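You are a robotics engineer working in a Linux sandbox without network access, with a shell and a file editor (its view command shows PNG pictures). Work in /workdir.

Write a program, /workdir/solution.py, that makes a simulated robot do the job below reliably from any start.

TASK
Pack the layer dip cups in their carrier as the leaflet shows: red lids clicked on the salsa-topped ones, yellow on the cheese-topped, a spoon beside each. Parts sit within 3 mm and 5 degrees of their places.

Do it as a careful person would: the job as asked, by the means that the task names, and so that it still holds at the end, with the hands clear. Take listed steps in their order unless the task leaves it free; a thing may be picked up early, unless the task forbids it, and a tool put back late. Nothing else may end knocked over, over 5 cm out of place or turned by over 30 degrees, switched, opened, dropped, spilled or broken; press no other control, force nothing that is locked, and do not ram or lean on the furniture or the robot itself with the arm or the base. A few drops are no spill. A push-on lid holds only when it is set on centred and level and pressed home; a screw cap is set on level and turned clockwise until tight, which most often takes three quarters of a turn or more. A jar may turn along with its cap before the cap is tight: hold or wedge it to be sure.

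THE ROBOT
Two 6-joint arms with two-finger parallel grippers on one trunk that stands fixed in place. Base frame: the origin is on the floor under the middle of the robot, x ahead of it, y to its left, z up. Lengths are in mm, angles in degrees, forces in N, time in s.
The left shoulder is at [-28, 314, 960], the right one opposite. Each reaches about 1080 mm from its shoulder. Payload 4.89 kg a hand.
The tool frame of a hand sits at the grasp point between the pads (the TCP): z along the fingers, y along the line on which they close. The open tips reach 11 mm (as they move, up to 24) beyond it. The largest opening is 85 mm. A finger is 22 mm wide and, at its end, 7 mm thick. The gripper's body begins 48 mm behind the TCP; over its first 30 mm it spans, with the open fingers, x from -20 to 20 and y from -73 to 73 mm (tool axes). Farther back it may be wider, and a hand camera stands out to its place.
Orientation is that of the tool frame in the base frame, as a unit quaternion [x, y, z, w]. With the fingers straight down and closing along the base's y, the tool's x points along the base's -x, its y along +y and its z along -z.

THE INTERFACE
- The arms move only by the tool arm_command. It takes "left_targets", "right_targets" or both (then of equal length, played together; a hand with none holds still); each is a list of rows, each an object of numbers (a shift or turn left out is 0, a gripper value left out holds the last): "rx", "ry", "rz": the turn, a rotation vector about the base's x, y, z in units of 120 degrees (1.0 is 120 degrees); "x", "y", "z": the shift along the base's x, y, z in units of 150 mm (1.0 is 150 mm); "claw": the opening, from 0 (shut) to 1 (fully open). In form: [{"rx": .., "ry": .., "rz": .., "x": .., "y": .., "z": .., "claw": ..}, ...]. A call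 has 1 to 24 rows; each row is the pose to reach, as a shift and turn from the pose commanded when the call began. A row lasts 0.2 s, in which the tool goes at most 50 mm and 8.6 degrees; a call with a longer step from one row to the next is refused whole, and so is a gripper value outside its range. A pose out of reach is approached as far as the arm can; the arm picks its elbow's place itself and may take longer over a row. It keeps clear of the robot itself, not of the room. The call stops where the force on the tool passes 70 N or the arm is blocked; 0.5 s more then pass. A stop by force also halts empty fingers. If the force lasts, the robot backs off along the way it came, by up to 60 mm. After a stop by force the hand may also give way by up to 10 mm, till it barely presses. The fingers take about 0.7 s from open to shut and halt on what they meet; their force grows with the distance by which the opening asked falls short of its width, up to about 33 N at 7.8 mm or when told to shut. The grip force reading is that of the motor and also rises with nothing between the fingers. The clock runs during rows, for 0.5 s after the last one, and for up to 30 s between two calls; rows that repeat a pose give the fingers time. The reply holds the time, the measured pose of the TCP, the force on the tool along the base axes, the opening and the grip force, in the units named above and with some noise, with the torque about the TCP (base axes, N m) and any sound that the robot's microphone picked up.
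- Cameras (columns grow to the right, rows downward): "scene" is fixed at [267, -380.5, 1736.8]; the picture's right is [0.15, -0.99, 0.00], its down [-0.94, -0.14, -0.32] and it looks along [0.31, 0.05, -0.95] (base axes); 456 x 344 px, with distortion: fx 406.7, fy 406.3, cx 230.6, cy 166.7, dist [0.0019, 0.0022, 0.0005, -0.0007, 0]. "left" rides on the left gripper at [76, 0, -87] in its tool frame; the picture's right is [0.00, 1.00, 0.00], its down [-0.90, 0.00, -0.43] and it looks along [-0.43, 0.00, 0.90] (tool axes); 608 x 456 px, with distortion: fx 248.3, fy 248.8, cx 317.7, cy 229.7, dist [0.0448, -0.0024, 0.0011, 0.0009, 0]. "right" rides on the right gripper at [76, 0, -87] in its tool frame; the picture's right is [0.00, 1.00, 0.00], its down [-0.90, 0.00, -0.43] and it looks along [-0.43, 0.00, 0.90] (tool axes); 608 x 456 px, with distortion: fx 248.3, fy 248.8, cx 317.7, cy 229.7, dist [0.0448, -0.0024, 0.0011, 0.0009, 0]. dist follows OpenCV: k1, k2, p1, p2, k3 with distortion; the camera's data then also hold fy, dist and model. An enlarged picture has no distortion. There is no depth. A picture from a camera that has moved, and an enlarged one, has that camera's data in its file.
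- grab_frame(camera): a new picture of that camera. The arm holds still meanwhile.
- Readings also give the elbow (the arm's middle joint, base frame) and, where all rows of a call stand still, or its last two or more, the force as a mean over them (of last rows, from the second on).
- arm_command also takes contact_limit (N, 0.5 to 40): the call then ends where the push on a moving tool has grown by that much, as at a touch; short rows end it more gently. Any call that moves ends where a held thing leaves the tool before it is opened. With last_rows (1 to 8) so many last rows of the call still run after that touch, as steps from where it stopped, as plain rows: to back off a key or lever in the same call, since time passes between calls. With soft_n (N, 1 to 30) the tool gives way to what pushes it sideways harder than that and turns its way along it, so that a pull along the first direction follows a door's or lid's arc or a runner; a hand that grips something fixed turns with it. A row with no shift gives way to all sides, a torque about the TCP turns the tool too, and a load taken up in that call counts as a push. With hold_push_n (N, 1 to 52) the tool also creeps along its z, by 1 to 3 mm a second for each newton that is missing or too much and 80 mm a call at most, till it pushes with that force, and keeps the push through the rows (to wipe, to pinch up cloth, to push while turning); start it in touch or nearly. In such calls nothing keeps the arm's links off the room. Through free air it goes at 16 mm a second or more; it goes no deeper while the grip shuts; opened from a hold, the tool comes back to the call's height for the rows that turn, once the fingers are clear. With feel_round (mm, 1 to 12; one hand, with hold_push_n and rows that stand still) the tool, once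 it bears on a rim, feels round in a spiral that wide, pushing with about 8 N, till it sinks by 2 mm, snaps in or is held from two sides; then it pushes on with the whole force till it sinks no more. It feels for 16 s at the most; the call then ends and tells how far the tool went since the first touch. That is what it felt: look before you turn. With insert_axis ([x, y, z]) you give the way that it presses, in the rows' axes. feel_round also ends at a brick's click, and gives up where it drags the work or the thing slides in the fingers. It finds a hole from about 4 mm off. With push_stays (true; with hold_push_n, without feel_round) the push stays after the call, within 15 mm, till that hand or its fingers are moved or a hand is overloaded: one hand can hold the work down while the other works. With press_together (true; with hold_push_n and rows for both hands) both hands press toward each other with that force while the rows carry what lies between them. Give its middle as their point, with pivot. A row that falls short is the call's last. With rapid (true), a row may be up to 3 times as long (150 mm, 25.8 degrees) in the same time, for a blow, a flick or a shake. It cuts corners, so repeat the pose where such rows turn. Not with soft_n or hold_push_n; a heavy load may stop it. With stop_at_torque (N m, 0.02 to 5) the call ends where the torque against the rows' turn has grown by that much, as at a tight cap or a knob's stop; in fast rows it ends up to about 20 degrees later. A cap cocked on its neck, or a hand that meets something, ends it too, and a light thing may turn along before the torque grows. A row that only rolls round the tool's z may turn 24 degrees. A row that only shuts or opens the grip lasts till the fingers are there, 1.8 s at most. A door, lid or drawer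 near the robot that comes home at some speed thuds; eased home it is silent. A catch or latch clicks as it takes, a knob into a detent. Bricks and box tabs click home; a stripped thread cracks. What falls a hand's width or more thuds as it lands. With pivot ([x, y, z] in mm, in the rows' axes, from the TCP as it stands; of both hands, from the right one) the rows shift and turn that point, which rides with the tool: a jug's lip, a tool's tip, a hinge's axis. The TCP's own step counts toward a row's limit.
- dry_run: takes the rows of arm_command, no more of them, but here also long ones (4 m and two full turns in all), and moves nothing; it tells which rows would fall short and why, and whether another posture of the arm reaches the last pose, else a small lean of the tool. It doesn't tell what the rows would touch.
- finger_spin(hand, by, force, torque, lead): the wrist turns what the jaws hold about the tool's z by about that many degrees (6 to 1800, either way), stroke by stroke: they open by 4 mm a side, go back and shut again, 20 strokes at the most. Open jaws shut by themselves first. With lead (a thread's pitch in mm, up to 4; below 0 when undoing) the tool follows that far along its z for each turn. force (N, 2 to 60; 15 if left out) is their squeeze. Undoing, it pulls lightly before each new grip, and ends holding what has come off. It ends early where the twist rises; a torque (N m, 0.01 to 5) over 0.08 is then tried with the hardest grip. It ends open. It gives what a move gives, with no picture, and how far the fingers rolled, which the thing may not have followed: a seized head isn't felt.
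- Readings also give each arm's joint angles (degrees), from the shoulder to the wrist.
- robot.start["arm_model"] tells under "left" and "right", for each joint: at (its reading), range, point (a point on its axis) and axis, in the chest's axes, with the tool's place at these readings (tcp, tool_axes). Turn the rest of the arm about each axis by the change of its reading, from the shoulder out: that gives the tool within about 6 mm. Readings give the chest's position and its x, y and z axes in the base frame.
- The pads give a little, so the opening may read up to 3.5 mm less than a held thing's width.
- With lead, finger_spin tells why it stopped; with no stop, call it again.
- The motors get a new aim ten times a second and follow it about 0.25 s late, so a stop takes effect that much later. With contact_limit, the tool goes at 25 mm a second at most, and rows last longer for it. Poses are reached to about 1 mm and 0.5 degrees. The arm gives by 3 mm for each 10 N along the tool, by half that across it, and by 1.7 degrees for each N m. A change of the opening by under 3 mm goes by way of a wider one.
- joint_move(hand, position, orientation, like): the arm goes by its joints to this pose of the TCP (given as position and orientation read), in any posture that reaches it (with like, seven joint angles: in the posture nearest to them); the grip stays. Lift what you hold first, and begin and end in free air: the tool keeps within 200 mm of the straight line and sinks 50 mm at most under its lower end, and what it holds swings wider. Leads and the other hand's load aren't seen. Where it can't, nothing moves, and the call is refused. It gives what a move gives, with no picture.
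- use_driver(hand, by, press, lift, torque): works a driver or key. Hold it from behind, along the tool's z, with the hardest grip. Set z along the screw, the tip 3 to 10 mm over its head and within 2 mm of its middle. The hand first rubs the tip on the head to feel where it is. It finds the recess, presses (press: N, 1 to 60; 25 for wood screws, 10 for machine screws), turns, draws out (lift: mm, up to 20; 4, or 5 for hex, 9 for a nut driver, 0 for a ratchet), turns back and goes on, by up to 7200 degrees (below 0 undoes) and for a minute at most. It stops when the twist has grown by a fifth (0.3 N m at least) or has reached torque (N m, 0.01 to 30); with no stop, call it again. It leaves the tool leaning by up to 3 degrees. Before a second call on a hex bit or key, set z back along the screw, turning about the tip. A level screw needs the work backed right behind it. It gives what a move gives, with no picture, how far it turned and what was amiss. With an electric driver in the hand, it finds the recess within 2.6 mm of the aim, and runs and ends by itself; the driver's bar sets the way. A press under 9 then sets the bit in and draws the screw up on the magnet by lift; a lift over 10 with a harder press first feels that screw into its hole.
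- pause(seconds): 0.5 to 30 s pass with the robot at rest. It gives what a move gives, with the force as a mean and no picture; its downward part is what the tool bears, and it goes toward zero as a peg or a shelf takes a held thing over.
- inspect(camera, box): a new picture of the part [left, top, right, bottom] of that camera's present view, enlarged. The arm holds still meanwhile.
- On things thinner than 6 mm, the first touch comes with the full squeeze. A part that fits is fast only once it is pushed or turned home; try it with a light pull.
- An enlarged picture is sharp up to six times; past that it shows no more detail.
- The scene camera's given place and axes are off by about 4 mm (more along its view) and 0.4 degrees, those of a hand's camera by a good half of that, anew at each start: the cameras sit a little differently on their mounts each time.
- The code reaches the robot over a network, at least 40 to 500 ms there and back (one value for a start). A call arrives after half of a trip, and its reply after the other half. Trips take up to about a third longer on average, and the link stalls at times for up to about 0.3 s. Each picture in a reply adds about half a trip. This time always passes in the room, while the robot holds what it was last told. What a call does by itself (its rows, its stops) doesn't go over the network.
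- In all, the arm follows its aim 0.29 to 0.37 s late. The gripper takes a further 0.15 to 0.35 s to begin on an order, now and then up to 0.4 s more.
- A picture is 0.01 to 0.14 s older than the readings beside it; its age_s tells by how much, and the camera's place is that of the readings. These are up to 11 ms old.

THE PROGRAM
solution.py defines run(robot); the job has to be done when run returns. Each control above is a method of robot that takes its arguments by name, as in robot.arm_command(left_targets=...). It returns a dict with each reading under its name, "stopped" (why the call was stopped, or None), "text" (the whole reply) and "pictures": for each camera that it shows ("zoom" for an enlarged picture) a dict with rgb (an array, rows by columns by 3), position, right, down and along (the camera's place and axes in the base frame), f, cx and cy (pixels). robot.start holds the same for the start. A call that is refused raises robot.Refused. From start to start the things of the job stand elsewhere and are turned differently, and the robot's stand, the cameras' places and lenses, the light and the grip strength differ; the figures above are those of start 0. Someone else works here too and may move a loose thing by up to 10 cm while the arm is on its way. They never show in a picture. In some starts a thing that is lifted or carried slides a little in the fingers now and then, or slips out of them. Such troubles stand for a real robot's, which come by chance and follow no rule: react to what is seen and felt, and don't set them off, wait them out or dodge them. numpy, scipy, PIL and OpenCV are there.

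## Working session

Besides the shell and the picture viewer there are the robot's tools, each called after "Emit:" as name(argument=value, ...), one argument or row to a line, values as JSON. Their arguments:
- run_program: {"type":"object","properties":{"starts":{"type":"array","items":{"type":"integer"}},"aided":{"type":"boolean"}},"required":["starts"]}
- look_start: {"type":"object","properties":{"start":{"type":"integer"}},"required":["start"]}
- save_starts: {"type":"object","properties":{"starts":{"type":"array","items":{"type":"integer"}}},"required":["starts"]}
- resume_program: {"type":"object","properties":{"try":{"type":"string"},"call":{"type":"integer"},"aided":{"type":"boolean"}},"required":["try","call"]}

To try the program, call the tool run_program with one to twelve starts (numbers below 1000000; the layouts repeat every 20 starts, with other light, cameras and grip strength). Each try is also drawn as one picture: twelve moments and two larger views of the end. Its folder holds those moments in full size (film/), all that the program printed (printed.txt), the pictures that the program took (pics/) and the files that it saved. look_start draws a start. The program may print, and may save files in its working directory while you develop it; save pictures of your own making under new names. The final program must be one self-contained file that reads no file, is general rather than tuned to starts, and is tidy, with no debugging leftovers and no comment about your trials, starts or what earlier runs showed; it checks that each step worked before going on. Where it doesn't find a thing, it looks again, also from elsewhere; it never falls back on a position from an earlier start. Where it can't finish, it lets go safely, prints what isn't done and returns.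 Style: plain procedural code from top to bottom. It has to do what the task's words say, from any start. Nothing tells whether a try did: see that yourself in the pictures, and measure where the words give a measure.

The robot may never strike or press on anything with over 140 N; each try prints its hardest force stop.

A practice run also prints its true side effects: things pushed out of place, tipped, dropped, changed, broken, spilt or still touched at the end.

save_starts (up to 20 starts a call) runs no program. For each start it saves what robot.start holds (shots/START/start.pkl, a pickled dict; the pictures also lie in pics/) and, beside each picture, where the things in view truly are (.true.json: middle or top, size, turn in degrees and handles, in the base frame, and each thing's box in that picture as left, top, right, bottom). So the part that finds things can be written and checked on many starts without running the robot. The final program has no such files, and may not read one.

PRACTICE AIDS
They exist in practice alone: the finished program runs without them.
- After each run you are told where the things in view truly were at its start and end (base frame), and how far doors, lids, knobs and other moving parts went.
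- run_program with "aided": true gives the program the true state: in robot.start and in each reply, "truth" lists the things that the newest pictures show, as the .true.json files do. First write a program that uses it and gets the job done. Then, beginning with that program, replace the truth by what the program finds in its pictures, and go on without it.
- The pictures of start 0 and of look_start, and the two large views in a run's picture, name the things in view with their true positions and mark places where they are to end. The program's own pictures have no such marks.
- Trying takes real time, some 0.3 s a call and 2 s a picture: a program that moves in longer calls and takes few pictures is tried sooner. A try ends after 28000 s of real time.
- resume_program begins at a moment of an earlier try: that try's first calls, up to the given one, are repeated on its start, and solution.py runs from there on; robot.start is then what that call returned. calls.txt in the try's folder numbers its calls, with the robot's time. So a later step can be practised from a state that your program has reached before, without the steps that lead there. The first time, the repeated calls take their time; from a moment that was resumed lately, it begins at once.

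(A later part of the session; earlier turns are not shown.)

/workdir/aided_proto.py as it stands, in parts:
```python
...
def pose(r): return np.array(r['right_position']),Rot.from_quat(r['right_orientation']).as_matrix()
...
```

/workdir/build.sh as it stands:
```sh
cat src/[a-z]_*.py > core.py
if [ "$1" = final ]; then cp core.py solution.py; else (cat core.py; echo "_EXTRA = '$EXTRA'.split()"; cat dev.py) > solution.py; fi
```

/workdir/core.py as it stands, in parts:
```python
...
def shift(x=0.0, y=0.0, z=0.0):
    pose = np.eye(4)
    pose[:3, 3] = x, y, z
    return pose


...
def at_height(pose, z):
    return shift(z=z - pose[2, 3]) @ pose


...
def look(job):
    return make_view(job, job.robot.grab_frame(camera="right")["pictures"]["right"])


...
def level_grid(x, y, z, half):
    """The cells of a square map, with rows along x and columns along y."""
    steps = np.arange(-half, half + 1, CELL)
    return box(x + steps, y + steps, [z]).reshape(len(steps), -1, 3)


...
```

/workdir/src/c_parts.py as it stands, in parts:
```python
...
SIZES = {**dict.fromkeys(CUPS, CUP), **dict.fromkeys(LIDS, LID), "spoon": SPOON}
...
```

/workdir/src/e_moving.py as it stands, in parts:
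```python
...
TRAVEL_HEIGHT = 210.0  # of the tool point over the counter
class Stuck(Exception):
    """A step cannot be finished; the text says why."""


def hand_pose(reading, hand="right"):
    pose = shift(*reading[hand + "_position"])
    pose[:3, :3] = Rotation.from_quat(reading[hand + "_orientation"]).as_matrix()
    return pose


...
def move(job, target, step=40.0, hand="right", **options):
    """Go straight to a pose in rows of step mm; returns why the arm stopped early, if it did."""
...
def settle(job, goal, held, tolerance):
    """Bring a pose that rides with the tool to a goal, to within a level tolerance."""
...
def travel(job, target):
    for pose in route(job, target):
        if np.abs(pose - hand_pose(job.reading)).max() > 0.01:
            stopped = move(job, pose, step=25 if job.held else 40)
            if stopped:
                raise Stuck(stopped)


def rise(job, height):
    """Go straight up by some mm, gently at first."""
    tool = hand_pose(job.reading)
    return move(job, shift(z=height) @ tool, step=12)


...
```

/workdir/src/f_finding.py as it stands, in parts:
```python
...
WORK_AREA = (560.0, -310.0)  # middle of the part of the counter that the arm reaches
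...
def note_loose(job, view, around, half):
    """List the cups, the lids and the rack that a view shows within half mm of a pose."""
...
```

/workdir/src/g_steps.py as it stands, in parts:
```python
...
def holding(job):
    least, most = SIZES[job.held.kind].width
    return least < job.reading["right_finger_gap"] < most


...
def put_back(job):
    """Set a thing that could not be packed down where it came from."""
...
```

```bash
cd /workdir && cat src/f_finding.py
```

```text
# ---------------------------------------------------------------------------- finding

WORK_AREA = (560.0, -310.0)  # middle of the part of the counter that the arm reaches
OVERVIEWS = [shift(345, -290, 1290) @ turn(y=-9) @ DOWN,
             shift(560, -250, 1200) @ turn(y=15) @ DOWN,
             shift(480, -80, 1220) @ turn(z=-25) @ turn(y=-5) @ DOWN,
             shift(680, -200, 1180) @ turn(z=60) @ turn(y=20) @ DOWN]
LEVEL = (4, 4, 0, 0, 0, 0)  # freedom of a round thing that stands on the counter
LEVEL_TURNING = (5, 5, 0, 0, 0, 3)


def balance_white(job, view, points):
    """Take the most common colour at these points of the counter as neutral."""
    pixels = project(view.lens, view.camera, points)[None]
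    colours = sample(view.rgb, pixels)[sample(view.hidden, pixels, 1) == 0] + 0.01
    tints = np.log(colours) @ np.array([[1, -1, 0], [0, -1, 1], [0, 0.2, 0]]).T
    alike = cdist(tints, tints) < 0.04
    colour = np.median(colours[alike[np.argmax(alike.sum(axis=1))]], axis=0)
    job.white = job.white * colour
    view.rgb /= colour


def carrier_body(job):
    return put(job.carrier, box((-112, 112), (-84, 84), (-CARRIER_HEIGHT, 0)))


def hide_contents(job, view):
    """Leave what the packed and the held things cover out of a view."""
    placed = [(thing.kind, job.carrier @ thing.pose) for thing in job.packed]
    if job.held:
        placed.append((job.held.kind, view.tool @ job.held.pose))
    bodies = [put(pose, np.r_[TOPS[kind], TOPS[kind] * (0.9, 0.9, 0)]) for kind, pose in placed]
    view.hidden |= cover(view, bodies, 2.0)


def find_carrier(job):
    """Look for the carrier from one overview after another; returns the view that shows it."""
    for overview in OVERVIEWS:
        travel(job, shift(*overview[:3, 3]) @ level_with(job, overview))
        view = look(job)
        if job.carrier is None:
            balance_white(job, view, patch(240, 240, job.counter, 10) + (*WORK_AREA, 0))
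            yaws = np.arange(-180, 180, 5)
        else:
            yaws = heading(job.carrier) + np.arange(-80, 81, 5)
        top = shift(*WORK_AREA, job.counter + CARRIER_HEIGHT)
        for guess in search(view, "carrier", top, 360, yaws):
            pose, share = fit(look_closely(job, guess[:3, 3], 190), "carrier", [guess],
                              LEVEL_TURNING, 10)
            if share > 0.3:
                job.carrier = pose
                return view
    raise Stuck("the carrier is not to be seen")


def level_with(job, overview):
    """The tool's orientation for an overview; a hand that holds something keeps its own."""
    pose = hand_pose(job.reading) if job.held else overview
    return shift(*-pose[:3, 3]) @ pose


def check_carrier(job, view):
    """Measure the carrier again in a view; False if it is no longer about where it was."""
    hide_contents(job, view)
    pose, share = fit(view, "carrier", [job.carrier], LEVEL_TURNING, 5)
    if share > 0.55:
        job.carrier = pose
    return share > 0.55


def note_counter(job, view):
    """Mark where a view shows the counter bare, and find the wall and the front edge by it."""
    job.clear |= colour_map(view, job.grid)[0]["counter"]
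    row, column = np.round((job.carrier[:2, 3] - job.grid[0, 0, :2]) / CELL).astype(int)
    span = int(200 / CELL)
    across = job.clear[max(row - span, 0):row + span, :column].mean(axis=0)
    along = job.clear[:row, max(column - span, 0):column + span].mean(axis=1)
    job.wall = job.grid[0, np.flatnonzero(np.r_[True, across < 0.12])[-1], 1]
    job.front = job.grid[np.argmax(along > 0.6), 0, 0] + 10


def calibrate(job):
    """Measure the camera's error on its mount, and the counter's height, on the carrier."""
    views = []
    for yaw, tilt, distance in ((0, 15, 360), (0, -10, 340), (75, 10, 340), (-75, 10, 340),
                                (-20, 5, 300)):
        sight = turn(z=yaw) @ turn(y=tilt) @ DOWN @ job.mount @ turn(x=7)
        camera = shift(*(job.carrier - sight)[:3, 3]) @ sight @ shift(z=-distance)
        tool = camera @ turn(x=-7) @ inv(job.mount)
        if in_reach(job, tool):
            travel(job, tool)
            note_counter(job, look(job))
            views.append(look_closely(job, job.carrier[:3, 3], 150))
    if len(views) < 3:
        return False
    pose, share, error = fit_pose(views, OUTLINES["carrier"], job.carrier, (5, 5, 8, 0, 0, 3), 8, 3)
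    if share > 0.8:
        job.carrier, job.camera_error = pose, job.camera_error @ error
        job.counter = pose[2, 3] - CARRIER_HEIGHT
    return share > 0.8


def spoons_in(view, rack):
    """The rack's slots over which a view shows a spoon."""
    slots = []
    for x in RACK_SLOTS:
        grids = [level_grid(*put(rack, (x, 0, z)), 6) for z in (30, 45, 60, 70)]
        if all(colour_map(view, grid)[0]["teal"].any() for grid in grids):
            slots.append(x)
    return slots


def fit_loose(job, view, kind, guess, reach):
    """The pose of a thing on the counter near a guess, or None if a view does not show it."""
    if kind == "rack":
        guess = at_height(guess, job.counter + RACK_HEIGHT)
        starts = [guess @ shift(x) for x in (0, 15, -15, 30, -30, 45, -45)]
        pose, share = fit(view, kind, starts, LEVEL_TURNING, reach, 0.9)
        corners = project(view.lens, view.camera, put(pose, OUTLINES[kind][0][0]))
        whole = np.all((corners > 0) & (corners < view.rgb.shape[1::-1]))
        return pose if whole and share > 0.78 else None
    pose, share = fit(view, kind, [at_height(guess, job.counter)], LEVEL, reach)
    return pose if share > 0.52 else None


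def note_loose(job, view, around, half):
    """List the cups, the lids and the rack that a view shows within half mm of a pose."""
    view.hidden |= cover(view, [carrier_body(job)], 0)
    hide_contents(job, view)
    for kind in CUPS + LIDS + ("rack",):
        is_rack = kind == "rack"
        level = at_height(around, job.counter + RACK_HEIGHT * is_rack)
        for guess in search(view, kind, level, half, np.arange(-180, 0, 5) if is_rack else (0,)):
            pose = fit_loose(job, view, kind, guess, 10)
            if pose is not None:
                job.loose = [thing for thing in job.loose if apart(thing.pose, pose) > 40
                             and not thing.kind == kind == "rack"]
                job.loose.append(SimpleNamespace(kind=kind, pose=pose))
                job.clear |= footprint(job, put(pose, TOPS[kind]))


def footprint(job, points):
    """The cells of the counter's map under and just around a thing."""
    cells = np.round((points[:, :2] - job.grid[0, 0, :2]) / CELL).astype(np.int32)
    hull = cv2.convexHull(cells[:, ::-1].copy())
    mask = cv2.fillConvexPoly(np.zeros(job.clear.shape, np.uint8), hull, 1)
    return cv2.dilate(mask, np.ones((9, 9))) > 0


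def survey(job, overview):
    """Look over the work area from one overview, piece by piece."""
    travel(job, overview)
    note_counter(job, look(job))
    for x, y, z in box((-230, 0, 230), (-200, 0, 200), [job.counter]) + (*WORK_AREA, 0):
        note_loose(job, look_closely(job, (x, y, z), 210), shift(x, y, z), 210)


def find_loose(job, kind):
    """A loose thing of a kind, looked for from one overview after another if none is known."""
    for overview in [None] + OVERVIEWS:
        if overview is not None:
            survey(job, overview)
        things = [thing for thing in job.loose if thing.kind == kind]
        if things:
            return min(things, key=lambda thing: apart(thing.pose, hand_pose(job.reading)))
    raise Stuck(f"no {kind} is to be seen")


def still_there(job, thing):
    """Measure a loose thing again from nearby; if it has been moved, look around for it."""
    is_rack = thing.kind == "rack"
    middle = put(thing.pose, (0, 0, 20 if is_rack else SIZES[thing.kind].face))
    view = look_closely(job, middle, 120 if is_rack else 70)
    pose = fit_loose(job, view, thing.kind, thing.pose, 6)
    if pose is not None:
        thing.pose, thing.view = pose, view
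        return True
    job.loose = [other for other in job.loose if other is not thing]
    travel(job, hand_pose(job.reading))
    note_loose(job, look(job), thing.pose, 150)
    return False


def get_ready(job):
    """Park the left hand, then find the carrier, the camera's error and the loose things."""
    left = hand_pose(job.reading, "left")
    for pose in (at_height(left, 1130), shift(400, 330, 1130) @ DOWN):
        if move(job, pose, hand="left"):
            raise Stuck("the left arm cannot move aside")
    for _ in range(3):
        view = find_carrier(job)
        balance_white(job, view, put(job.carrier, frame(140, 112, -CARRIER_HEIGHT)))
        job.clear |= footprint(job, carrier_body(job))
        note_counter(job, view)
        if calibrate(job):
            survey(job, OVERVIEWS[0])
            return
    raise Stuck("the carrier cannot be measured")
```

```bash
cd /workdir && cat src/g_steps.py && cat dev.py
```

```text
# ---------------------------------------------------------------------------- picking up

ATTEMPTS = 6
YAWS, TILTS = range(-90, 121, 15), (0, 12, -12, 24, -24, 35)


def holding(job):
    least, most = SIZES[job.held.kind].width
    return least < job.reading["right_finger_gap"] < most


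def let_go(job, gap):
    job.held = None
    set_fingers(job, gap)


def close_in(job, thing, tool, gap):
    """Bring the open fingers to a tool pose at a loose thing; False if it is not there."""
    grip = inv(thing.pose) @ tool
    travel(job, tool)
    set_fingers(job, gap)
    if not still_there(job, thing):
        return False
    settle(job, at_height(thing.pose @ grip, job.counter + TRAVEL_HEIGHT), np.eye(4), 2.0)
    if move(job, thing.pose @ grip, step=5, contact_limit=4):
        travel(job, tool)
        note_loose(job, look(job), thing.pose, 150)
        return False
    if not still_there(job, thing):
        return False
    settle(job, thing.pose @ grip, np.eye(4), 0.8)
    return True


def take(job, kind, pose):
    """Shut the fingers on the thing at this pose and lift it; False if it is not held then."""
    set_fingers(job, 0)
    job.held = SimpleNamespace(kind=kind, pose=inv(hand_pose(job.reading)) @ pose, origin=pose)
    job.held.pose[1, 3] = 0
    if holding(job) and not rise(job, 45) and holding(job):
        return True
    let_go(job, SIZES[kind].wide)
    return False


def fetch_round(job, kind):
    """Pick up a cup by its rim, or a lid with the fingertips just over the counter."""
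    thing = find_loose(job, kind)
    tools = []
    for yaw in YAWS:
        for tilt in TILTS:
            grip = turn(y=tilt) @ DOWN
            if kind in CUPS:
                grip = shift(z=CUP_HEIGHT - 9) @ grip
            else:
                tips = 2 + 11 * np.sin(np.radians(abs(tilt)))
                grip = shift(-0.15 * tilt, 0, tips) @ grip @ shift(z=-20)
            tools.append(shift(*thing.pose[:3, 3]) @ turn(z=yaw) @ grip)
    tool = choose(job, tools, SIZES[kind].wide, thing)
    if not close_in(job, thing, tool, SIZES[kind].wide):
        return False
    if not take(job, kind, shift(*thing.pose[:3, 3]) @ turn(z=heading(tool @ DOWN))):
        return False
    job.loose = [other for other in job.loose if other is not thing]
    return True


def leaning(pose):
    """Poses that a spoon can have in a slot, from its upright pose there."""
    return [pose @ shift(z=12) @ turn(y=angle) @ shift(z=-12) for angle in (3, -3, 0)]


def fetch_spoon(job):
    """Pick a spoon out of the rack by its bowl."""
    rack = find_loose(job, "rack")
    over = rack.pose @ shift(z=100) @ turn(z=90 if abs(heading(rack.pose) + 90) < 90 else -90)
    travel(job, choose(job, [over @ turn(y=tilt) @ DOWN for tilt in TILTS], SPOON.wide, rack))
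    if not still_there(job, rack):
        return False
    slots = spoons_in(rack.view, rack.pose)
    if not slots:
        raise Stuck("no spoon is left in the rack")
    place = shift(slots[0], 0, -RACK_DEPTH)
    bowl = shift(*put(rack.pose @ place, (0, 0, 88))) @ turn(z=heading(over))
    tool = choose(job, [bowl @ turn(y=tilt) @ DOWN for tilt in TILTS[:5]], SPOON.wide, rack)
    travel(job, tool)
    view = look_closely(job, put(rack.pose @ place, (0, 0, 70)), 55)
    facings = [place @ turn(z=yaw) for yaw in (0, 180)]
    shares = [fit(view, "spoon", leaning(rack.pose @ facing), (1, 1, 0, 2, 2, 0), 3)[1]
              for facing in facings]
    if not close_in(job, rack, tool, SPOON.wide):
        return False
    return take(job, "spoon", rack.pose @ facings[np.argmax(shares)])


# ---------------------------------------------------------------------------- packing


def find_tip(view, spoon):
    """A held spoon's pose, shifted to where a view shows its handle end; None if it does not."""
    side = np.sign(put(inv(spoon), view.camera[:3, 3])[1])
    across, along = np.arange(-5, 5.1, 0.2), np.arange(-15, 30, 0.2)
    pixels = project(view.lens, view.camera, put(spoon, box(across, side * along, [0])))
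    rgb = sample(view.rgb, pixels.reshape(len(across), -1, 2))
    teal = rgb @ TEAL[0] > 0.03 * (rgb.mean(axis=2) + 0.2)
    rows = np.flatnonzero(teal.sum(axis=0) >= 7)
    if len(rows) < 15 or rows[-1] == len(along) - 1:
        return None
    middle = np.mean(across[np.nonzero(teal[:, rows[-15:]])[0]])
    return spoon @ shift(middle, side * (along[rows[-1]] - 3.6))


def measure_held(job):
    """See how the held thing sits in the fingers, as it may have slid; returns the view."""
    if not holding(job):
        raise Stuck("it slipped out of the fingers")
    kind, pose = job.held.kind, hand_pose(job.reading) @ job.held.pose
    if kind == "spoon":
        view = look_closely(job, pose[:3, 3], 60)
        pose = find_tip(view, pose)
    else:
        view = look_closely(job, put(pose, (0, 0, SIZES[kind].face)), 65)
        view.hidden[:] = 0
        starts = [pose @ shift(x, 0, z) for z in (0, -7, -14, -21) for x in (0, -7, 7)]
        tilt = 5 if kind in CUPS else 1.5
        pose, share = fit(view, kind, starts, (5, 3, 6, tilt, tilt, 0), 6)
        pose = pose if share > 0.6 else None
    if pose is not None:
        job.held.pose = inv(view.tool) @ pose
    return view


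def bring_over(job, place, yaws, height):
    """Carry the held thing to some mm over its place, given in the carrier's frame.

    Returns the place, turned by the one of these yaws that suits the hand.
    """
    for _ in range(3):
        tools = [job.carrier @ place @ turn(z=yaw) @ inv(job.held.pose) for yaw in yaws]
        tool = choose(job, tools, SIZES[job.held.kind].loose)
        turned = inv(job.carrier) @ tool @ job.held.pose
        travel(job, tool)
        if check_carrier(job, look_closely(job, put(job.carrier, place[:3, 3] / 2), 150)):
            hover = job.carrier @ turned @ shift(z=height + 20)
            if move(job, hover @ inv(job.held.pose), step=5, contact_limit=4):
                raise Stuck("something is in the way")
            measure_held(job)
            settle(job, job.carrier @ turned @ shift(z=height), job.held.pose, 0.6)
            return turned
        find_carrier(job)
    raise Stuck("the carrier cannot be measured")


def lower(job, goal, step, force):
    """Lower the held thing till it bears with some force; returns its height over the goal."""
    tool = hand_pose(job.reading)
    drop = (tool @ job.held.pose - goal)[2, 3] + 3 + force / 3
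    move(job, shift(z=-drop) @ tool, step=step, contact_limit=force)
    return (hand_pose(job.reading) @ job.held.pose - goal)[2, 3]


def feel_in(job, force):
    """Feel round on a rim till the held thing sinks in."""
    job.reading = job.robot.arm_command(right_targets=[{"z": 0.0}] * 2, hold_push_n=force,
                                        feel_round=4, insert_axis=[0.0, 0.0, -1.0])


def seat_cup(job, place):
    """Stand the held cup in its well; False if it does not reach the bottom."""
    place = bring_over(job, place, range(0, 360, 15), SOCKET_DEPTH + 6)
    return abs(lower(job, job.carrier @ place, 2, 3)) < 3


def seat_lid(job, place):
    """Press the held lid on its cup; False if it does not click."""
    place = bring_over(job, place, range(0, 360, 15), CUP_HEIGHT - LID_SEAT + 4)
    lower(job, job.carrier @ place, 1, 15)
    if "snap" not in job.reading["text"]:
        feel_in(job, 20)
    return "snap" in job.reading["text"]


def seat_spoon(job, place):
    """Slide the held spoon's handle into its slot; False if it stays on the rim."""
    place = bring_over(job, place, [0], SOCKET_DEPTH + 4)
    for attempt in range(4):
        check_carrier(job, measure_held(job))
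        settle(job, job.carrier @ place @ shift(z=SOCKET_DEPTH + 3), job.held.pose, 0.35)
        height = lower(job, job.carrier @ place, 1.5, 2.5)
        if height > SOCKET_DEPTH - 6 and attempt > 1:
            feel_in(job, 5)
            height = lower(job, job.carrier @ place, 1.5, 2.5)
        if height < SOCKET_DEPTH - 6:
            return True
        job.held.pose = job.held.pose @ shift(z=SOCKET_DEPTH - height)
        rise(job, 6)
    return False


def check_packed(job, kind, place):
    """Look at a thing that was let go; returns its pose in the carrier if it sits right."""
    goal = job.carrier @ place
    view = look_closely(job, put(goal, (0, 0, SIZES[kind].face)), 110)
    starts = leaning(goal) if kind == "spoon" else [goal]
    pose, share = fit(view, kind, starts, (1.5, 1.5, 2, 2, 2, 0), 4)
    if share < 0.4 or lean(pose) > 5 or norm((pose - goal)[:3, 3]) > 3:
        return None
    view.hidden |= cover(view, [put(pose, np.r_[TOPS[kind], TOPS[kind] * (0.9, 0.9, 0)])], 2.0)
    check_carrier(job, view)
    return inv(job.carrier) @ pose


def put_back(job):
    """Set a thing that could not be packed down where it came from."""
    thing = job.held
    if holding(job):
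        tool = thing.origin @ inv(thing.pose)
        travel(job, tool)
        move(job, shift(z=-3) @ tool, step=3, contact_limit=3)
    let_go(job, SIZES[thing.kind].loose)
    travel(job, hand_pose(job.reading))


def pack(job, kind, place):
    """Bring a thing to its place in the carrier; returns its pose there, or None."""
    seat = seat_cup if kind in CUPS else seat_lid if kind in LIDS else seat_spoon
    trouble = "it could not be picked up"
    for _ in range(ATTEMPTS):
        try:
            if not job.held and not (fetch_spoon(job) if kind == "spoon" else fetch_round(job, kind)):
                continue
            if not seat(job, place):
                trouble = "it would not go in"
                rise(job, 30)
                continue
            let_go(job, SIZES[kind].loose)
            rise(job, 65)
            pose = check_packed(job, kind, place)
            if pose is not None:
                job.packed.append(SimpleNamespace(kind=kind, pose=pose))
                return pose
            trouble = "it does not sit right"
            break
        except Stuck as error:
            trouble = str(error)
            if "to be seen" in trouble:
                break
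            if job.held and not holding(job):
                let_go(job, SIZES[kind].wide)
    if job.held:
        put_back(job)
    print(f"Not done: a {kind} is not in its place, as {trouble}.")
    return None


def run(robot):
    start = robot.start
    picture = start["pictures"]["right"]
    grid = level_grid(*WORK_AREA, 740.0, 480)
    job = SimpleNamespace(
        robot=robot, reading=start, picture=picture, white=np.full(3, 128.0),
        mount=inv(hand_pose(start)) @ given_camera_pose(picture), camera_error=np.eye(4),
        shoulder=np.add(start["chest position"], start["arm_model"]["right"]["point"][0]),
        counter=740.0, grid=grid, clear=np.zeros(grid.shape[:2], bool), wall=None, front=None,
        carrier=None, loose=[], packed=[], held=None)
    try:
        get_ready(job)
        cups = [pack(job, CUPS[x > 0], shift(x, y, -SOCKET_DEPTH)) for x, y in WELLS]
        for (x, y), cup in zip(WELLS, cups):
            if cup is None:
                print(f"Not done: a {LIDS[x > 0]} has no cup to go on.")
            else:
                top = put(cup, (0, 0, TOPPING_HEIGHT))
                pack(job, LIDS[x > 0], shift(top[0], top[1], LID_SEAT - SOCKET_DEPTH))
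        for x, y in SLOTS:
            pack(job, "spoon", shift(x, y, -SOCKET_DEPTH))
        travel(job, OVERVIEWS[1])
    except Stuck as error:
        print(f"Not done: the packing was given up, as {error}.")

# ---- development harness
import pickle, traceback, time as _time
np.set_printoptions(precision=1, suppress=True, linewidth=220)
_OUT = open('out.txt', 'w'); _LOG = []; _S = dict(depth=0, truth=[], job=None)
def _say(*a):
    _OUT.write(f"{_S['job'].reading['time'] if _S['job'] else 0:6.1f} " + '  ' * _S['depth'] + ' '.join(str(x) for x in a) + '\n'); _OUT.flush()
_NM = {'salsa cup': ('hot dip cup', 34), 'cheese cup': ('mild dip cup', 34), 'red lid': ('red cup lid', 7), 'yellow lid': ('yellow cup lid', 7), 'spoon': ('tasting spoon', 49), 'handle': ('tasting spoon', 49), 'carrier': ('cup carrier', -16), 'rack': ('spoon rest', -12)}
def _vs(kind, pose):
    n, h = _NM[kind]; c = put(pose, (0, 0, h)); ts = [t for t in _S['truth'] if t['name'] == n]
    if not ts: return ''
    t = min(ts, key=lambda t: norm(c - t['centre']))
    return f"err {c - t['centre']} truetilt {t['tilt']}" + (f" dyaw {heading(pose) - t['yaw']:.0f}" if h in (49, -16, -12) else '')
def _show(x):
    if isinstance(x, np.ndarray) and x.shape == (4, 4):
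        return f"<{x[:3, 3]} h{heading(x @ DOWN if x[2, 2] < 0 else x):.0f} l{lean(x):.1f}>"
    if isinstance(x, SimpleNamespace): return getattr(x, 'kind', '.')
    if isinstance(x, (list, range)): return '[..]'
    if isinstance(x, float): return f'{x:.2f}'
    return str(x)[:90]
def _wrap(name, enter=True):
    f = globals()[name]
    def g(*a, **k):
        if a and hasattr(a[0], 'robot'): _S['job'] = a[0]
        if enter: _say(name, *[_show(x) for x in a[1:]])
        _S['depth'] += enter
        try: r = f(*a, **k)
        except Stuck as e:
            _say('STUCK', e); raise
        finally: _S['depth'] -= enter
        job = _S['job']
        if name == 'fit': _say('fit', a[1], _show(r[0]), f'share {r[1]:.2f}', _vs(a[1], r[0]), f'pic{len(_LOG) - 1}'); _LOG[-1].setdefault('fits', []).append((a[1], r[0], r[1], a[2], a[3], a[4]))
        elif name == 'note_counter': _say('wall', job.wall, 'front', job.front)
        elif name == 'settle': _say('settle miss', (a[1] - hand_pose(job.reading) @ a[2])[:3, 3])
        elif name == 'measure_held': _say('held', job.held.pose[:3, 3], turn_between(DOWN, job.held.pose), 'gap', job.reading['right_finger_gap'], _vs(job.held.kind, hand_pose(job.reading) @ job.held.pose), f'pic{len(_LOG) - 1}')
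        elif name == 'holding':
            if not r: _say('NOTE not holding, gap', job.reading['right_finger_gap'], 'at', job.reading['right_position'])
        elif name == 'take': _say('->', r, 'gap', job.reading['right_finger_gap'])
        elif name == 'get_ready': _say('loose', [(t.kind, t.pose[:2, 3]) for t in job.loose], 'counter', job.counter, 'cam', job.camera_error[:3, 3]); _S['map'] = job.clear.copy()
        elif r is not None and not isinstance(r, SimpleNamespace): _say('->' if enter else name, _show(r) if not isinstance(r, list) else r)
        return r
    globals()[name] = g
for _n in 'get_ready find_carrier calibrate survey pack fetch_round fetch_spoon close_in take seat_cup seat_lid seat_spoon check_packed put_back feel_in'.split() + _EXTRA: _wrap(_n)
for _n in 'fit holding choose note_counter settle measure_held lower spoons_in'.split(): _wrap(_n, False)
class _Robot:
    def __init__(s, r): s.r = r; s.start = r.start; s.Refused = r.Refused
    def __getattr__(s, n):
        def g(**k):
            x = getattr(s.r, n)(**k)
            if x.get('pictures'):
                _S['truth'] = x.get('truth', []); job = _S['job']
                _LOG.append(dict(pic=list(x['pictures'].values())[0], read={a: b for a, b in job.reading.items() if a.startswith('right')}, truth=_S['truth'], white=job.white.copy(), camera_error=job.camera_error, mount=job.mount, counter=job.counter, carrier=job.carrier))
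            elif n != 'dry_run':
                for l in x['text'].split('\n'):
                    if l and not l.startswith(('left', 'right_', 'right joints', 'chest', 'time', 'truth')): _say('NOTE', l[:200], x.get('right_force'))
            return x
        return g
def _check(robot):
    T = robot.grab_frame(camera='right').get('truth')
    if not T: return
    c = [t for t in T if t['name'] == 'cup carrier']
    if not c: _say('CHECK no carrier'); return
    C = shift(*c[0]['centre']) @ turn(z=c[0]['yaw']); worst = 0; bad = []; tl = 0
    want = [('hot dip cup' if x < 0 else 'mild dip cup', x, y, 22) for x, y in WELLS] + [('red cup lid' if x < 0 else 'yellow cup lid', x, y, 55) for x, y in WELLS] + [('tasting spoon', x, y, 37) for x, y in SLOTS]
    for n, x, y, z in want:
        ts = [t for t in T if t['name'] == n]; g = put(C, (x, y, z))
        if not ts: bad.append((n, 'unseen')); continue
        t = min(ts, key=lambda t: norm(g - t['centre'])); d = norm(g - t['centre']); worst = max(worst, d); tl = max(tl, t['tilt'])
        dy = abs((t['yaw'] - c[0]['yaw'] + 180) % 360 - 180) if 'spoon' in n else 0
        if d > 3 or t['tilt'] > 4 or dy > 4 or abs(g[2] - t['centre'][2]) > 1.1: bad.append((n, x, y, t['centre'] - g, t['tilt'], dy))
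    bad = [(t['name'], t['centre'], t['tilt']) for t in T if t['tilt'] > 10 and t['name'] in [w[0] for w in want]] + [b[:3] for b in bad]
    _say('CHECK', 'BAD' if bad else 'ok', f'worst {worst:.1f} tilt {tl}', bad); print('CHECK', 'BAD' if bad else 'ok', f'worst {worst:.1f} tilt {tl}', bad)
_run = run
def run(robot):
    t = _time.process_time()
    try: _run(_Robot(robot))
    except Exception: _say(traceback.format_exc()); raise
    finally:
        _check(robot)
        _say('cpu', _time.process_time() - t, 'pics', len(_LOG))
        for e in _LOG: e['pic'] = {k: v for k, v in e['pic'].items()}
        pickle.dump((_LOG, _S.get('map')), open('log.pkl', 'wb'))
```

```bash
cd /workdir && ls runs | tail -30 && ls runs/013_start3 && cat runs/013_start3/printed.txt | head -30 && cat ev.py show.py u1.py u3.py lm.py
```

```text
008_start17
008_start18
008_start19
008_start2
008_start4
008_start7
008_start8
009_start19
010_start0
011_start0
012_start1
012_start13
012_start15
012_start19
012_start2
012_start7
012_start8
012_start9
013_start10
013_start11
013_start12
013_start14
013_start16
013_start17
013_start18
013_start3
013_start4
013_start5
013_start6
013_start7
calls.txt
film
film.png
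log.pkl
out.txt
pics
printed.txt
solution.py
Not done: a cheese cup is not in its place, as no cheese cup is to be seen.
Not done: a yellow lid has no cup to go on.
CHECK BAD worst 77.6 tilt 3 [('mild dip cup', [793.0, -20.0, 763.0], 85), ('mild dip cup', 40.0, -39.0), ('yellow cup lid', 40.0, -39.0)]
import sys,re,glob
for d in sorted(sum([glob.glob(f'runs/{a}*') for a in sys.argv[1:]],[]),key=lambda s:(s[:8],int(s.split('start')[1].split('_')[0]))):
    try: L=open(d+'/out.txt').read().split('\n')
    except: continue
    ev=[];cur='';n=0;last=None
    for i,l in enumerate(L):
        t=l[:6].strip(); b=l[6:].strip()
        if b.startswith('pack '): n+=1; cur=f'#{n}'
        e=None
        if b.startswith('STUCK'): e=b[:60]
        elif b.startswith('NOTE') and 'snap' not in b and 'as much as was asked' not in b: e=re.sub(r'\(right hand\)|stopped in','',b[5:70])
        elif b.startswith('-> False'): e='F'+str((len(l)-len(l[6:].lstrip())-7)//2)+b[8:]
        elif b.startswith('survey') and n: e='survey'
        elif b.startswith('feel_in'): e='feel'
        elif b.startswith('lower') and float(b.split()[1])>3: e='rim'
        elif b.startswith('held') and 'truetilt' in b:
            tt=float(re.search(r'truetilt (\S+)',b)[1]); er=[float(x) for x in re.search(r'err \[(.*?)\]',b)[1].split()]
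            if tt>3 or max(map(abs,er))>2.5: e=f'HELD tilt{tt:.0f} {er} {b.split()[-1]}'
        elif b.startswith('fit') and 'truetilt' in b and 'spoon' not in b and 'rack' not in b and n:
            tt=float(re.search(r'truetilt (\S+)',b)[1]); sh=float(re.search(r'share (\S+)',b)[1])
            er=[float(x) for x in re.search(r'err \[(.*?)\]',b)[1].split()]
            if tt>3 and max(map(abs,er))<40: e=f'tilt{tt:.0f}'
            elif sh>.55 and max(map(abs,er))>2.5 and 'survey' not in ' '.join(ev[-3:]): e=f'ERR {b[4:14]} {er} {b.split()[-1]}'
        elif b.startswith('CHECK') or b.startswith('Traceback'): e=b[:28]
        if e and e!=last: ev.append(f'{cur}@{t[:-2]} {e}')
        if e: last=e
    print(d[5:],' | '.join(ev[:14]+(['...']+ev[-1:] if len(ev)>14 else [])))
from u1 import *
import sys
run=sys.argv[1]; ids=[int(a) for a in sys.argv[2:]]
L,m=logs(run); ims=[]
for i in ids:
    e=L[i]; v=V(e); img=np.clip(v.rgb*128,0,255).astype(np.uint8); img[v.hidden>0]=img[v.hidden>0]*0.8+(0,0,50)
    for f in e.get('fits',[]): draw(v,f[0],f[1],img,(0,255,0) if f[2]>.55 else (255,0,255))
    ims.append(img)
sheet(ims,2 if len(ims)<5 else 3,1 if len(ims)<5 else .75,labels=ids)
from core import *
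from lm import *
np.set_printoptions(precision=1, suppress=True, linewidth=220)
def mk(e,white=None):
    grid = level_grid(*WORK_AREA, 740.0, 480)
    return SimpleNamespace(reading=e['read'],white=e['white'].copy() if white is None else white,mount=e['mount'],camera_error=e['camera_error'],counter=e['counter'],carrier=e['carrier'],packed=[],held=None,loose=[],grid=grid,clear=np.zeros(grid.shape[:2],bool))
def V(e): 
    j=mk(e); return make_view(j,e['pic'])
def draw(view,kind,pose,img=None,col=(0,255,0)):
    if img is None:
        img=np.clip(view.rgb*128,0,255).astype(np.uint8); img[view.hidden>0]=img[view.hidden>0]*0.6+(0,0,90)
    for pts,_ in OUTLINES[kind]:
        h=cv2.convexHull((project(view.lens,view.camera,put(pose,pts))*16).astype(np.int32))
        cv2.polylines(img,[h],True,col,1,cv2.LINE_AA,4)
    return img
if __name__=='__main__':
    L,m=logs('010_start0')
    for e in L:
        j=mk(e,np.full(3,128.)); v=make_view(j,e['pic'])
        balance_white(j,v,patch(240, 240, j.counter, 10) + (*WORK_AREA, 0)); print(j.white)
        print([(g[:3,3],heading(g)) for g in search(v,'carrier',shift(*WORK_AREA,772),360,np.arange(-180,180,5))])
from u1 import *
import core,glob,pickle,os
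def tr(e,name,p):
    ts=[t for t in e['truth'] if t['name']==name]
    return min(ts,key=lambda t:norm(np.array(t['centre'])-p)) if ts else None
def data(pats,kind):
    D=[]
    for d in sorted(sum([glob.glob(f'runs/{p}*') for p in pats],[])):
        L,m=pickle.load(open(d+'/log.pkl','rb'))
        for i,e in enumerate(L):
            f=[f for f in e.get('fits',[]) if f[0]==kind]
            if f: D.append((d[5:],i,e,f))
    return D
if __name__=='__main__':
    D=data(['011','012'],'spoon')
    ims=[]
    for d,i,e,f in D[:40]:
        v=V(e); p=max(f,key=lambda f:f[2])[1]
        c=project(v.lens,v.camera,put(p,(0,0,82)))[0]; s=v.lens[0,0]/norm(put(p,(0,0,82))-v.camera[:3,3])
        M=np.array([[1,0,-c[0]],[0,1,-c[1]]])*(9/s)+[[0,0,75],[0,0,150]]
        ims.append(cv2.warpAffine(np.clip(v.rgb*150,0,255).astype(np.uint8),M,(150,300),flags=cv2.INTER_CUBIC)[::-1,::-1])
    Image.fromarray(np.vstack([np.hstack(ims[k:k+10]) for k in range(0,30,10)])).save('m.png')
import pickle,sys,numpy as np,cv2,glob
from PIL import Image
def logs(run): return pickle.load(open(glob.glob(f'runs/{run}/log.pkl')[0],'rb'))
def sheet(ims,cols,scale=1,name='m.png',labels=None):
    w,h=int(608*scale),int(456*scale)
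    W=np.zeros((h*((len(ims)+cols-1)//cols),w*cols,3),np.uint8)
    for i,im in enumerate(ims):
        im=np.ascontiguousarray(im[::-1,::-1]); f=min(w/im.shape[1],h/im.shape[0])
        im=cv2.resize(im,(int(im.shape[1]*f),int(im.shape[0]*f)),interpolation=cv2.INTER_AREA)
        if labels: cv2.putText(im,str(labels[i]),(4,14),0,.45,(0,255,255),1)
        W[(i//cols)*h:(i//cols)*h+im.shape[0],(i%cols)*w:(i%cols)*w+im.shape[1]]=im
    Image.fromarray(W).save(name)
```

```bash
cd /workdir && python ev.py 013; python ev.py 012; grep -n -i -E "NOTE|STUCK" runs/013_start3/out.txt | head -30
```

```text
013_start3 #3@169 F2 | #3@169 F1 | #3@192  row 6 : the held thing left the tool; the  | #3@195 STUCK stopped in row 6 (right hand): the held thing left the | #3@195 not holding, gap 0.1 at [771.0, -79.3, 951.1] | #4@243 survey | #4@287 STUCK no cheese cup is to be seen | #7@421  row 5 : the held thing left the tool; the  | #7@426 F2 gap 74.6 | #7@426 F1 | #7@432 F2 | #7@432 F1 | #7@456 not holding, gap 46.9 at [772.5, -431.1, 810.8] | #7@459 F2 gap 74.9 | ... | #11@800 CHECK BAD worst 77.6 tilt 3 
013_start4 #11@547 rim | #11@564 feel | #11@564 the right tool went since the first touch: [0.2, -0.6, -0.2] [0.6 | #12@641 CHECK ok worst 1.8 tilt 2 []
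013_start5 #6@274 F2 | #6@274 F1 | #12@596 CHECK ok worst 1.4 tilt 3 []
013_start6 #5@246 F2 | #5@246 F1 | #10@538 rim | #11@607 feel | #11@607 the right tool went since the first touch: [0.2, 0.2, -27.0] [0.9 | #11@607  row 2 : it sank and bears again, or is hel | #12@661 rim | #12@685 CHECK ok worst 1.5 tilt 2 []
013_start7 #10@480 rim | #10@499 feel | #10@499 the right tool went since the first touch: [0.3, 0.2, -27.1] [-0. | #10@499  row 2 : it sank and bears again, or is hel | #12@581 not holding, gap 0.0 at [444.3, -389.2, 876.6] | #12@582 F2 gap 21.8 | #12@582 F1 | #12@623 rim | #12@638 feel | #12@638 the right tool went since the first touch: [0.1, -0.5, -0.1] [0.8 | #12@668 CHECK ok worst 2.0 tilt 3 []
013_start10 #1@53 F2 | #1@53 F1 | #1@58 F2 | #1@58 F1 | #12@590 rim | #12@616 CHECK ok worst 1.3 tilt 2 []
013_start11 #10@612 rim | #12@770 CHECK ok worst 1.4 tilt 3 []
013_start12 #1@70 HELD tilt0 [0.1, 0.6, -2.9] pic25 | #4@200 HELD tilt3 [0.0, 0.6, -2.9] pic40 | #5@245 HELD tilt0 [-1.4, -0.5, -3.0] pic45 | #7@357 ERR yellow lid [-0.0, 0.3, -2.7] pic56 | #8@391 HELD tilt2 [-1.9, -0.7, -2.6] pic60 | #9@437 HELD tilt1 [0.1, 0.7, -2.7] pic67 | #9@440 HELD tilt1 [0.0, 1.3, -2.7] pic68 | #9@447 rim | #10@506 HELD tilt1 [0.1, 1.1, -2.7] pic77 | #10@508 HELD tilt1 [0.1, 1.5, -3.1] pic78 | #11@556 HELD tilt1 [0.2, 1.1, -3.3] pic86 | #11@566 rim | #12@639 CHECK ok worst 1.6 tilt 3 []
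013_start14 #10@467 rim | #10@482 feel | #10@482 the right tool went since the first touch: [0.5, -0.1, -27.1] [-0 | #10@482  row 2 : it sank and bears again, or is hel | #12@570 rim | #12@592 CHECK ok worst 2.1 tilt 2 []
013_start16 #12@748 CHECK ok worst 1.6 tilt 1 []
013_start17 #4@182 F2 | #4@182 F1 | #11@536 rim | #12@612 CHECK ok worst 2.1 tilt 3 []
013_start18 #9@450 rim | #11@578 feel | #11@578 the right tool went since the first touch: [-0.8, -0.2, -0.3] [3. | #12@670 CHECK ok worst 2.1 tilt 3 []
012_start1 #9@405 STUCK it is out of reach | #10@424 F1 | #10@457 rim | #12@573 CHECK BAD worst 77.3 tilt 2 
012_start2 #4@200 survey | #10@586 rim | #12@734 CHECK ok worst 2.0 tilt 2 []
012_start7 #1@56 tilt5 | #1@60 rim | #1@60 F1 | #1@69 tilt5 | #1@75 rim | #1@75 F1 | #1@85 tilt5 | #1@89 rim | #1@89 F1 | #1@98 tilt5 | #1@104 rim | #1@104 F1 | #1@113 tilt5 | #1@123 rim | ... | #11@722 CHECK BAD worst 78.7 tilt 3 
012_start8 #10@444 ERR handle <[  [-0.1, 9.5, -0.2] pic73 | #10@454 rim | #12@570 CHECK ok worst 2.2 tilt 3 []
012_start9 #11@624 rim | #12@708 CHECK ok worst 2.0 tilt 2 []
012_start13 #1@39 F2 | #1@39 F1 | #1@48 F2 | #1@48 F1 | #3@146 F2 | #3@146 F1 | #6@293 F2 | #6@293 F1 | #9@438 STUCK no spoon is left in the rack | #12@504 CHECK BAD worst 282.3 tilt 3
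012_start15 #1@45  row 6 : the held thing left the tool; the  | #1@47 STUCK stopped in row 6 (right hand): the held thing left the | #2@89 survey | #2@98 tilt85 | #2@98 survey | #2@103 tilt85 | #2@103 survey | #2@108 tilt85 | #2@108 STUCK no salsa cup is to be seen | #2@108 survey | #2@118 tilt85 | #2@118 survey | #2@122 tilt85 | #2@122 survey | ... | #11@635 CHECK BAD worst 78.3 tilt 3 
012_start19 #2@81 F2 | #2@81 F1 | #7@326 F2 | #7@326 F1 | #7@331 F2 | #7@331 F1 | #12@608 CHECK ok worst 2.1 tilt 2 []
56:  91.0     NOTE stopped in row 20 (right hand): the force on the tool changed by as much as was asked; the commanded pose now lies on the row's line, as far along as the tool got [0.1, 0.7, 0.5]
82: 138.4     NOTE stopped in row 21 (right hand): the force on the tool changed by as much as was asked; the commanded pose now lies on the row's line, as far along as the tool got [1.1, -0.1, 0.5]
114: 192.5     NOTE stopped in row 6 (right hand): the held thing left the tool; the commanded pose is now the measured one [-0.6, -0.9, -0.2]
115: 195.6     STUCK stopped in row 6 (right hand): the held thing left the tool; the commanded pose is now the measured one
116: 195.6   NOTE not holding, gap 0.1 at [771.0, -79.3, 951.1]
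134: 234.8     NOTE stopped in row 19 (right hand): the force on the tool changed by as much as was asked; the commanded pose now lies on the row's line, as far along as the tool got [0.7, -0.6, 1.1]
227: 287.7     STUCK no cheese cup is to be seen
246: 337.0     NOTE heard: snap [0.2, -0.2, 0.6]
247: 337.0     NOTE stopped in row 21 (right hand): the force on the tool changed by as much as was asked; the commanded pose now lies on the row's line, as far along as the tool got [0.2, -0.2, 0.6]
273: 388.4     NOTE heard: snap [-0.8, 0.0, 13.2]
291: 421.9       NOTE stopped in row 5 (right hand): the held thing left the tool; the commanded pose is now the measured one [-0.2, -0.1, 0.0]
310: 456.8       NOTE not holding, gap 46.9 at [772.5, -431.1, 810.8]
337: 505.6     NOTE heard: snap [0.4, -1.4, 10.8]
370: 571.3     NOTE stopped in row 24 (right hand): the force on the tool changed by as much as was asked; the commanded pose now lies on the row's line, as far along as the tool got [0.7, 0.1, 0.5]
403: 625.5     NOTE stopped in row 24 (right hand): the force on the tool changed by as much as was asked; the commanded pose now lies on the row's line, as far along as the tool got [0.1, 0.4, 0.9]
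436: 690.2     NOTE stopped in row 4 (right hand): the force on the tool changed by as much as was asked; the commanded pose now lies on the row's line, as far along as the tool got [0.0, 0.6, -0.4]
441: 703.8     NOTE stopped in row 4 (right hand): the force on the tool changed by as much as was asked; the commanded pose now lies on the row's line, as far along as the tool got [0.7, 0.5, 0.3]
446: 712.0     NOTE stopped in row 23 (right hand): the force on the tool changed by as much as was asked; the commanded pose now lies on the row's line, as far along as the tool got [-0.1, -0.1, -0.1]
479: 776.0     NOTE stopped in row 4 (right hand): the force on the tool changed by as much as was asked; the commanded pose now lies on the row's line, as far along as the tool got [0.2, 0.2, 1.1]
484: 785.7     NOTE stopped in row 23 (right hand): the force on the tool changed by as much as was asked; the commanded pose now lies on the row's line, as far along as the tool got [-0.3, 0.3, 0.9]
```

```bash
cd /workdir && python show.py 013_start3 51 61 71 81 && cp m.png m1.png && python show.py 012_start15 30 37 42 44 51 58
```

```text
(no output)
```

View /workdir/m1.png

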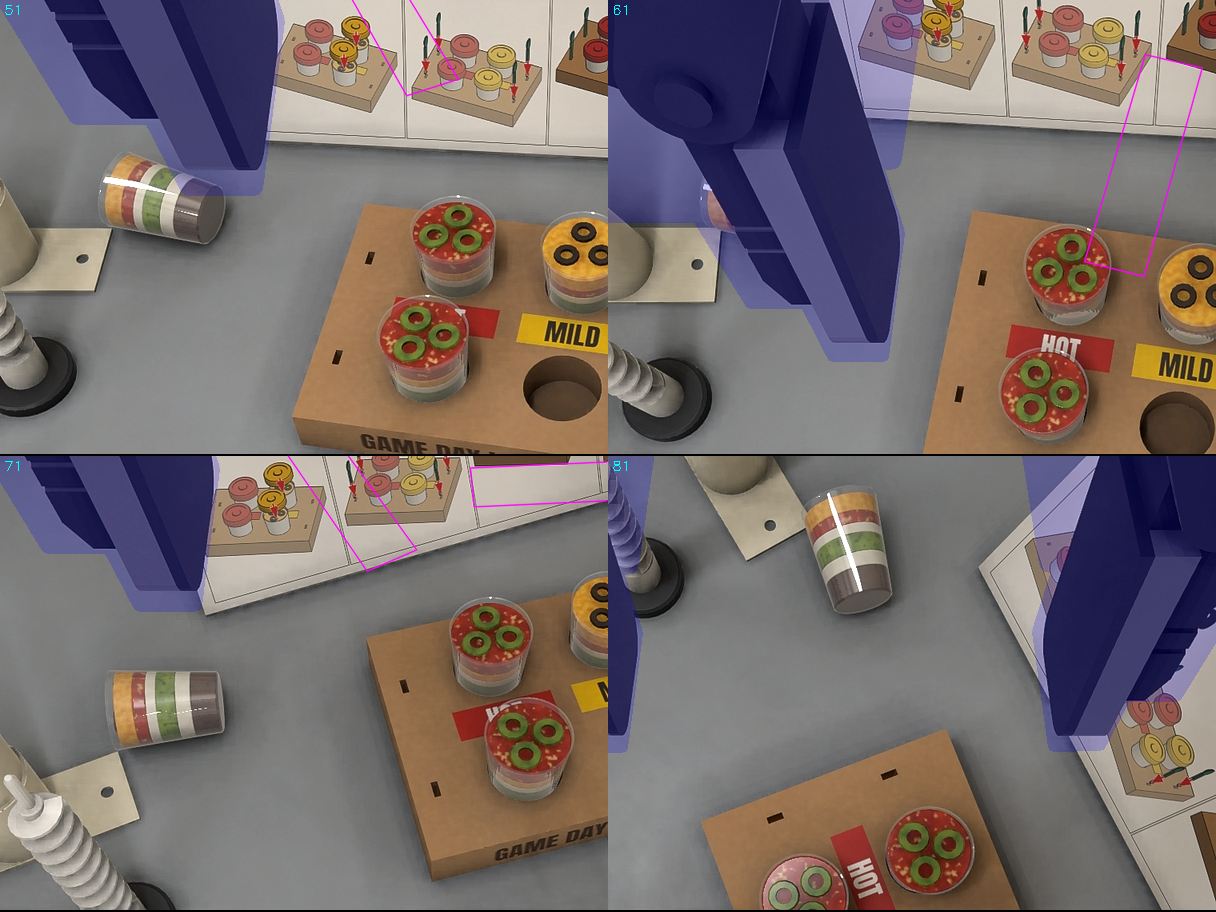

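View /workdir/m.png

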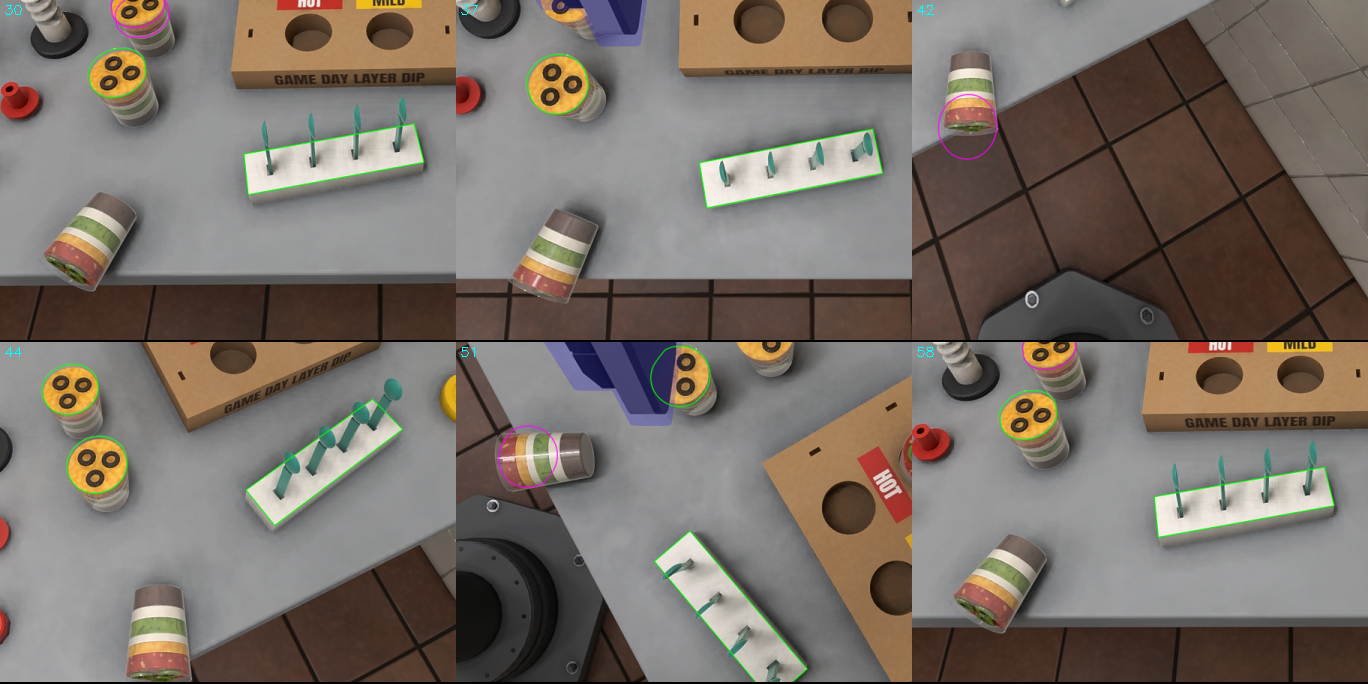

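```bash
cd /workdir && cp -r src src_013 && python - <<'EOF'
import re
def sub(path, old, new, count=1):
    s = open(path).read()
    assert s.count(old) >= 1, (path, old)
    open(path, 'w').write(s.replace(old, new) if count == 0 else s.replace(old, new, count))

sub('src/e_moving.py', '''    """A step cannot be finished; the text says why."""
''', '''    """A step cannot be finished; the text says why."""


class Missing(Stuck):
    """A thing shows from none of the overviews."""
''')
sub('src/f_finding.py', 'raise Stuck("the carrier is not to be seen")', 'raise Missing("the carrier is not to be seen")')
sub('src/f_finding.py', 'raise Stuck(f"no {kind} is to be seen")', 'raise Missing(f"no {kind} is to be seen")')
sub('src/f_finding.py', '''def still_there(job, thing):''', '''def look_around(job, pose):
    """Go up, and list anew what lies near a pose."""
    travel(job, hand_pose(job.reading))
    note_loose(job, look(job), pose, 150)


def still_there(job, thing):''')
sub('src/f_finding.py', '''    travel(job, hand_pose(job.reading))
    note_loose(job, look(job), thing.pose, 150)
    return False''', '''    look_around(job, thing.pose)
    return False''')
sub('src/f_finding.py', '''WORK_AREA = (560.0, -310.0)  # middle of the part of the counter that the arm reaches
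''', '''WORK_AREA = (560.0, -310.0)  # middle of the part of the counter that the arm reaches
COUNTER_HEIGHT = 740.0  # roughly; it is measured before the work begins
''')
sub('src/g_steps.py', 'grid = level_grid(*WORK_AREA, 740.0, 480)', 'grid = level_grid(*WORK_AREA, COUNTER_HEIGHT, 480)')
sub('src/g_steps.py', '''        counter=740.0, grid=grid, clear=np.zeros(grid.shape[:2], bool), wall=None, front=None,
        carrier=None, loose=[], packed=[], held=None)''', '''        counter=COUNTER_HEIGHT, grid=grid, clear=np.zeros(grid.shape[:2], bool),
        wall=None, front=None, carrier=None, loose=[], packed=[], held=None)''')
sub('src/g_steps.py', '''    if not still_there(job, thing):
        return False
    settle(job, at_height(thing.pose @ grip, job.counter + TRAVEL_HEIGHT), np.eye(4), 2.0)
    if move(job, thing.pose @ grip, step=5, contact_limit=4):
        travel(job, tool)
        note_loose(job, look(job), thing.pose, 150)
        return False
''', '''    for height in (40, 0):
        if not still_there(job, thing):
            return False
        goal = shift(z=height) @ thing.pose @ grip
        settle(job, at_height(goal, hand_pose(job.reading)[2, 3]), np.eye(4), 2.0)
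        if move(job, goal, step=5, contact_limit=4):
            look_around(job, thing.pose)
            return False
''')
sub('src/g_steps.py', '''    job.held = SimpleNamespace(kind=kind, pose=inv(hand_pose(job.reading)) @ pose, origin=pose)
    job.held.pose[1, 3] = 0
    if holding(job) and not rise(job, 45) and holding(job):
        return True
''', '''    tool = hand_pose(job.reading)
    job.held = SimpleNamespace(kind=kind, pose=inv(tool) @ pose, origin=pose)
    job.held.pose[1, 3] = 0
    if holding(job) and not rise(job, 45) and holding(job):
        return True
    if not empty_handed(job):
        move(job, tool, step=3, contact_limit=3)
''')
sub('src/g_steps.py', '''def let_go(job, gap):''', '''def empty_handed(job):
    return job.reading["right_finger_gap"] < 1


def let_go(job, gap):''')
sub('src/g_steps.py', '''    """Set a thing that could not be packed down where it came from."""
    thing = job.held
    if holding(job):
        tool = thing.origin @ inv(thing.pose)
        travel(job, tool)
        move(job, shift(z=-3) @ tool, step=3, contact_limit=3)
    let_go(job, SIZES[thing.kind].loose)
    travel(job, hand_pose(job.reading))
''', '''    """Set what is still in the fingers down where it came from, and see where it is then."""
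    thing = job.held
    if not empty_handed(job):
        tool = thing.origin @ inv(thing.pose)
        travel(job, tool)
        move(job, shift(z=-3) @ tool, step=3, contact_limit=3)
    let_go(job, SIZES[thing.kind].wide)
    look_around(job, thing.origin)
''')
sub('src/g_steps.py', '''            if "to be seen" in trouble:
                break
            if job.held and not holding(job):
                let_go(job, SIZES[kind].wide)
''', '''            if isinstance(error, Missing):
                break
            if job.held and not holding(job):
                put_back(job)
''')
EOF
sh build.sh && python -c "import solution" && rm -f out.txt
```

```text
(no output)
```

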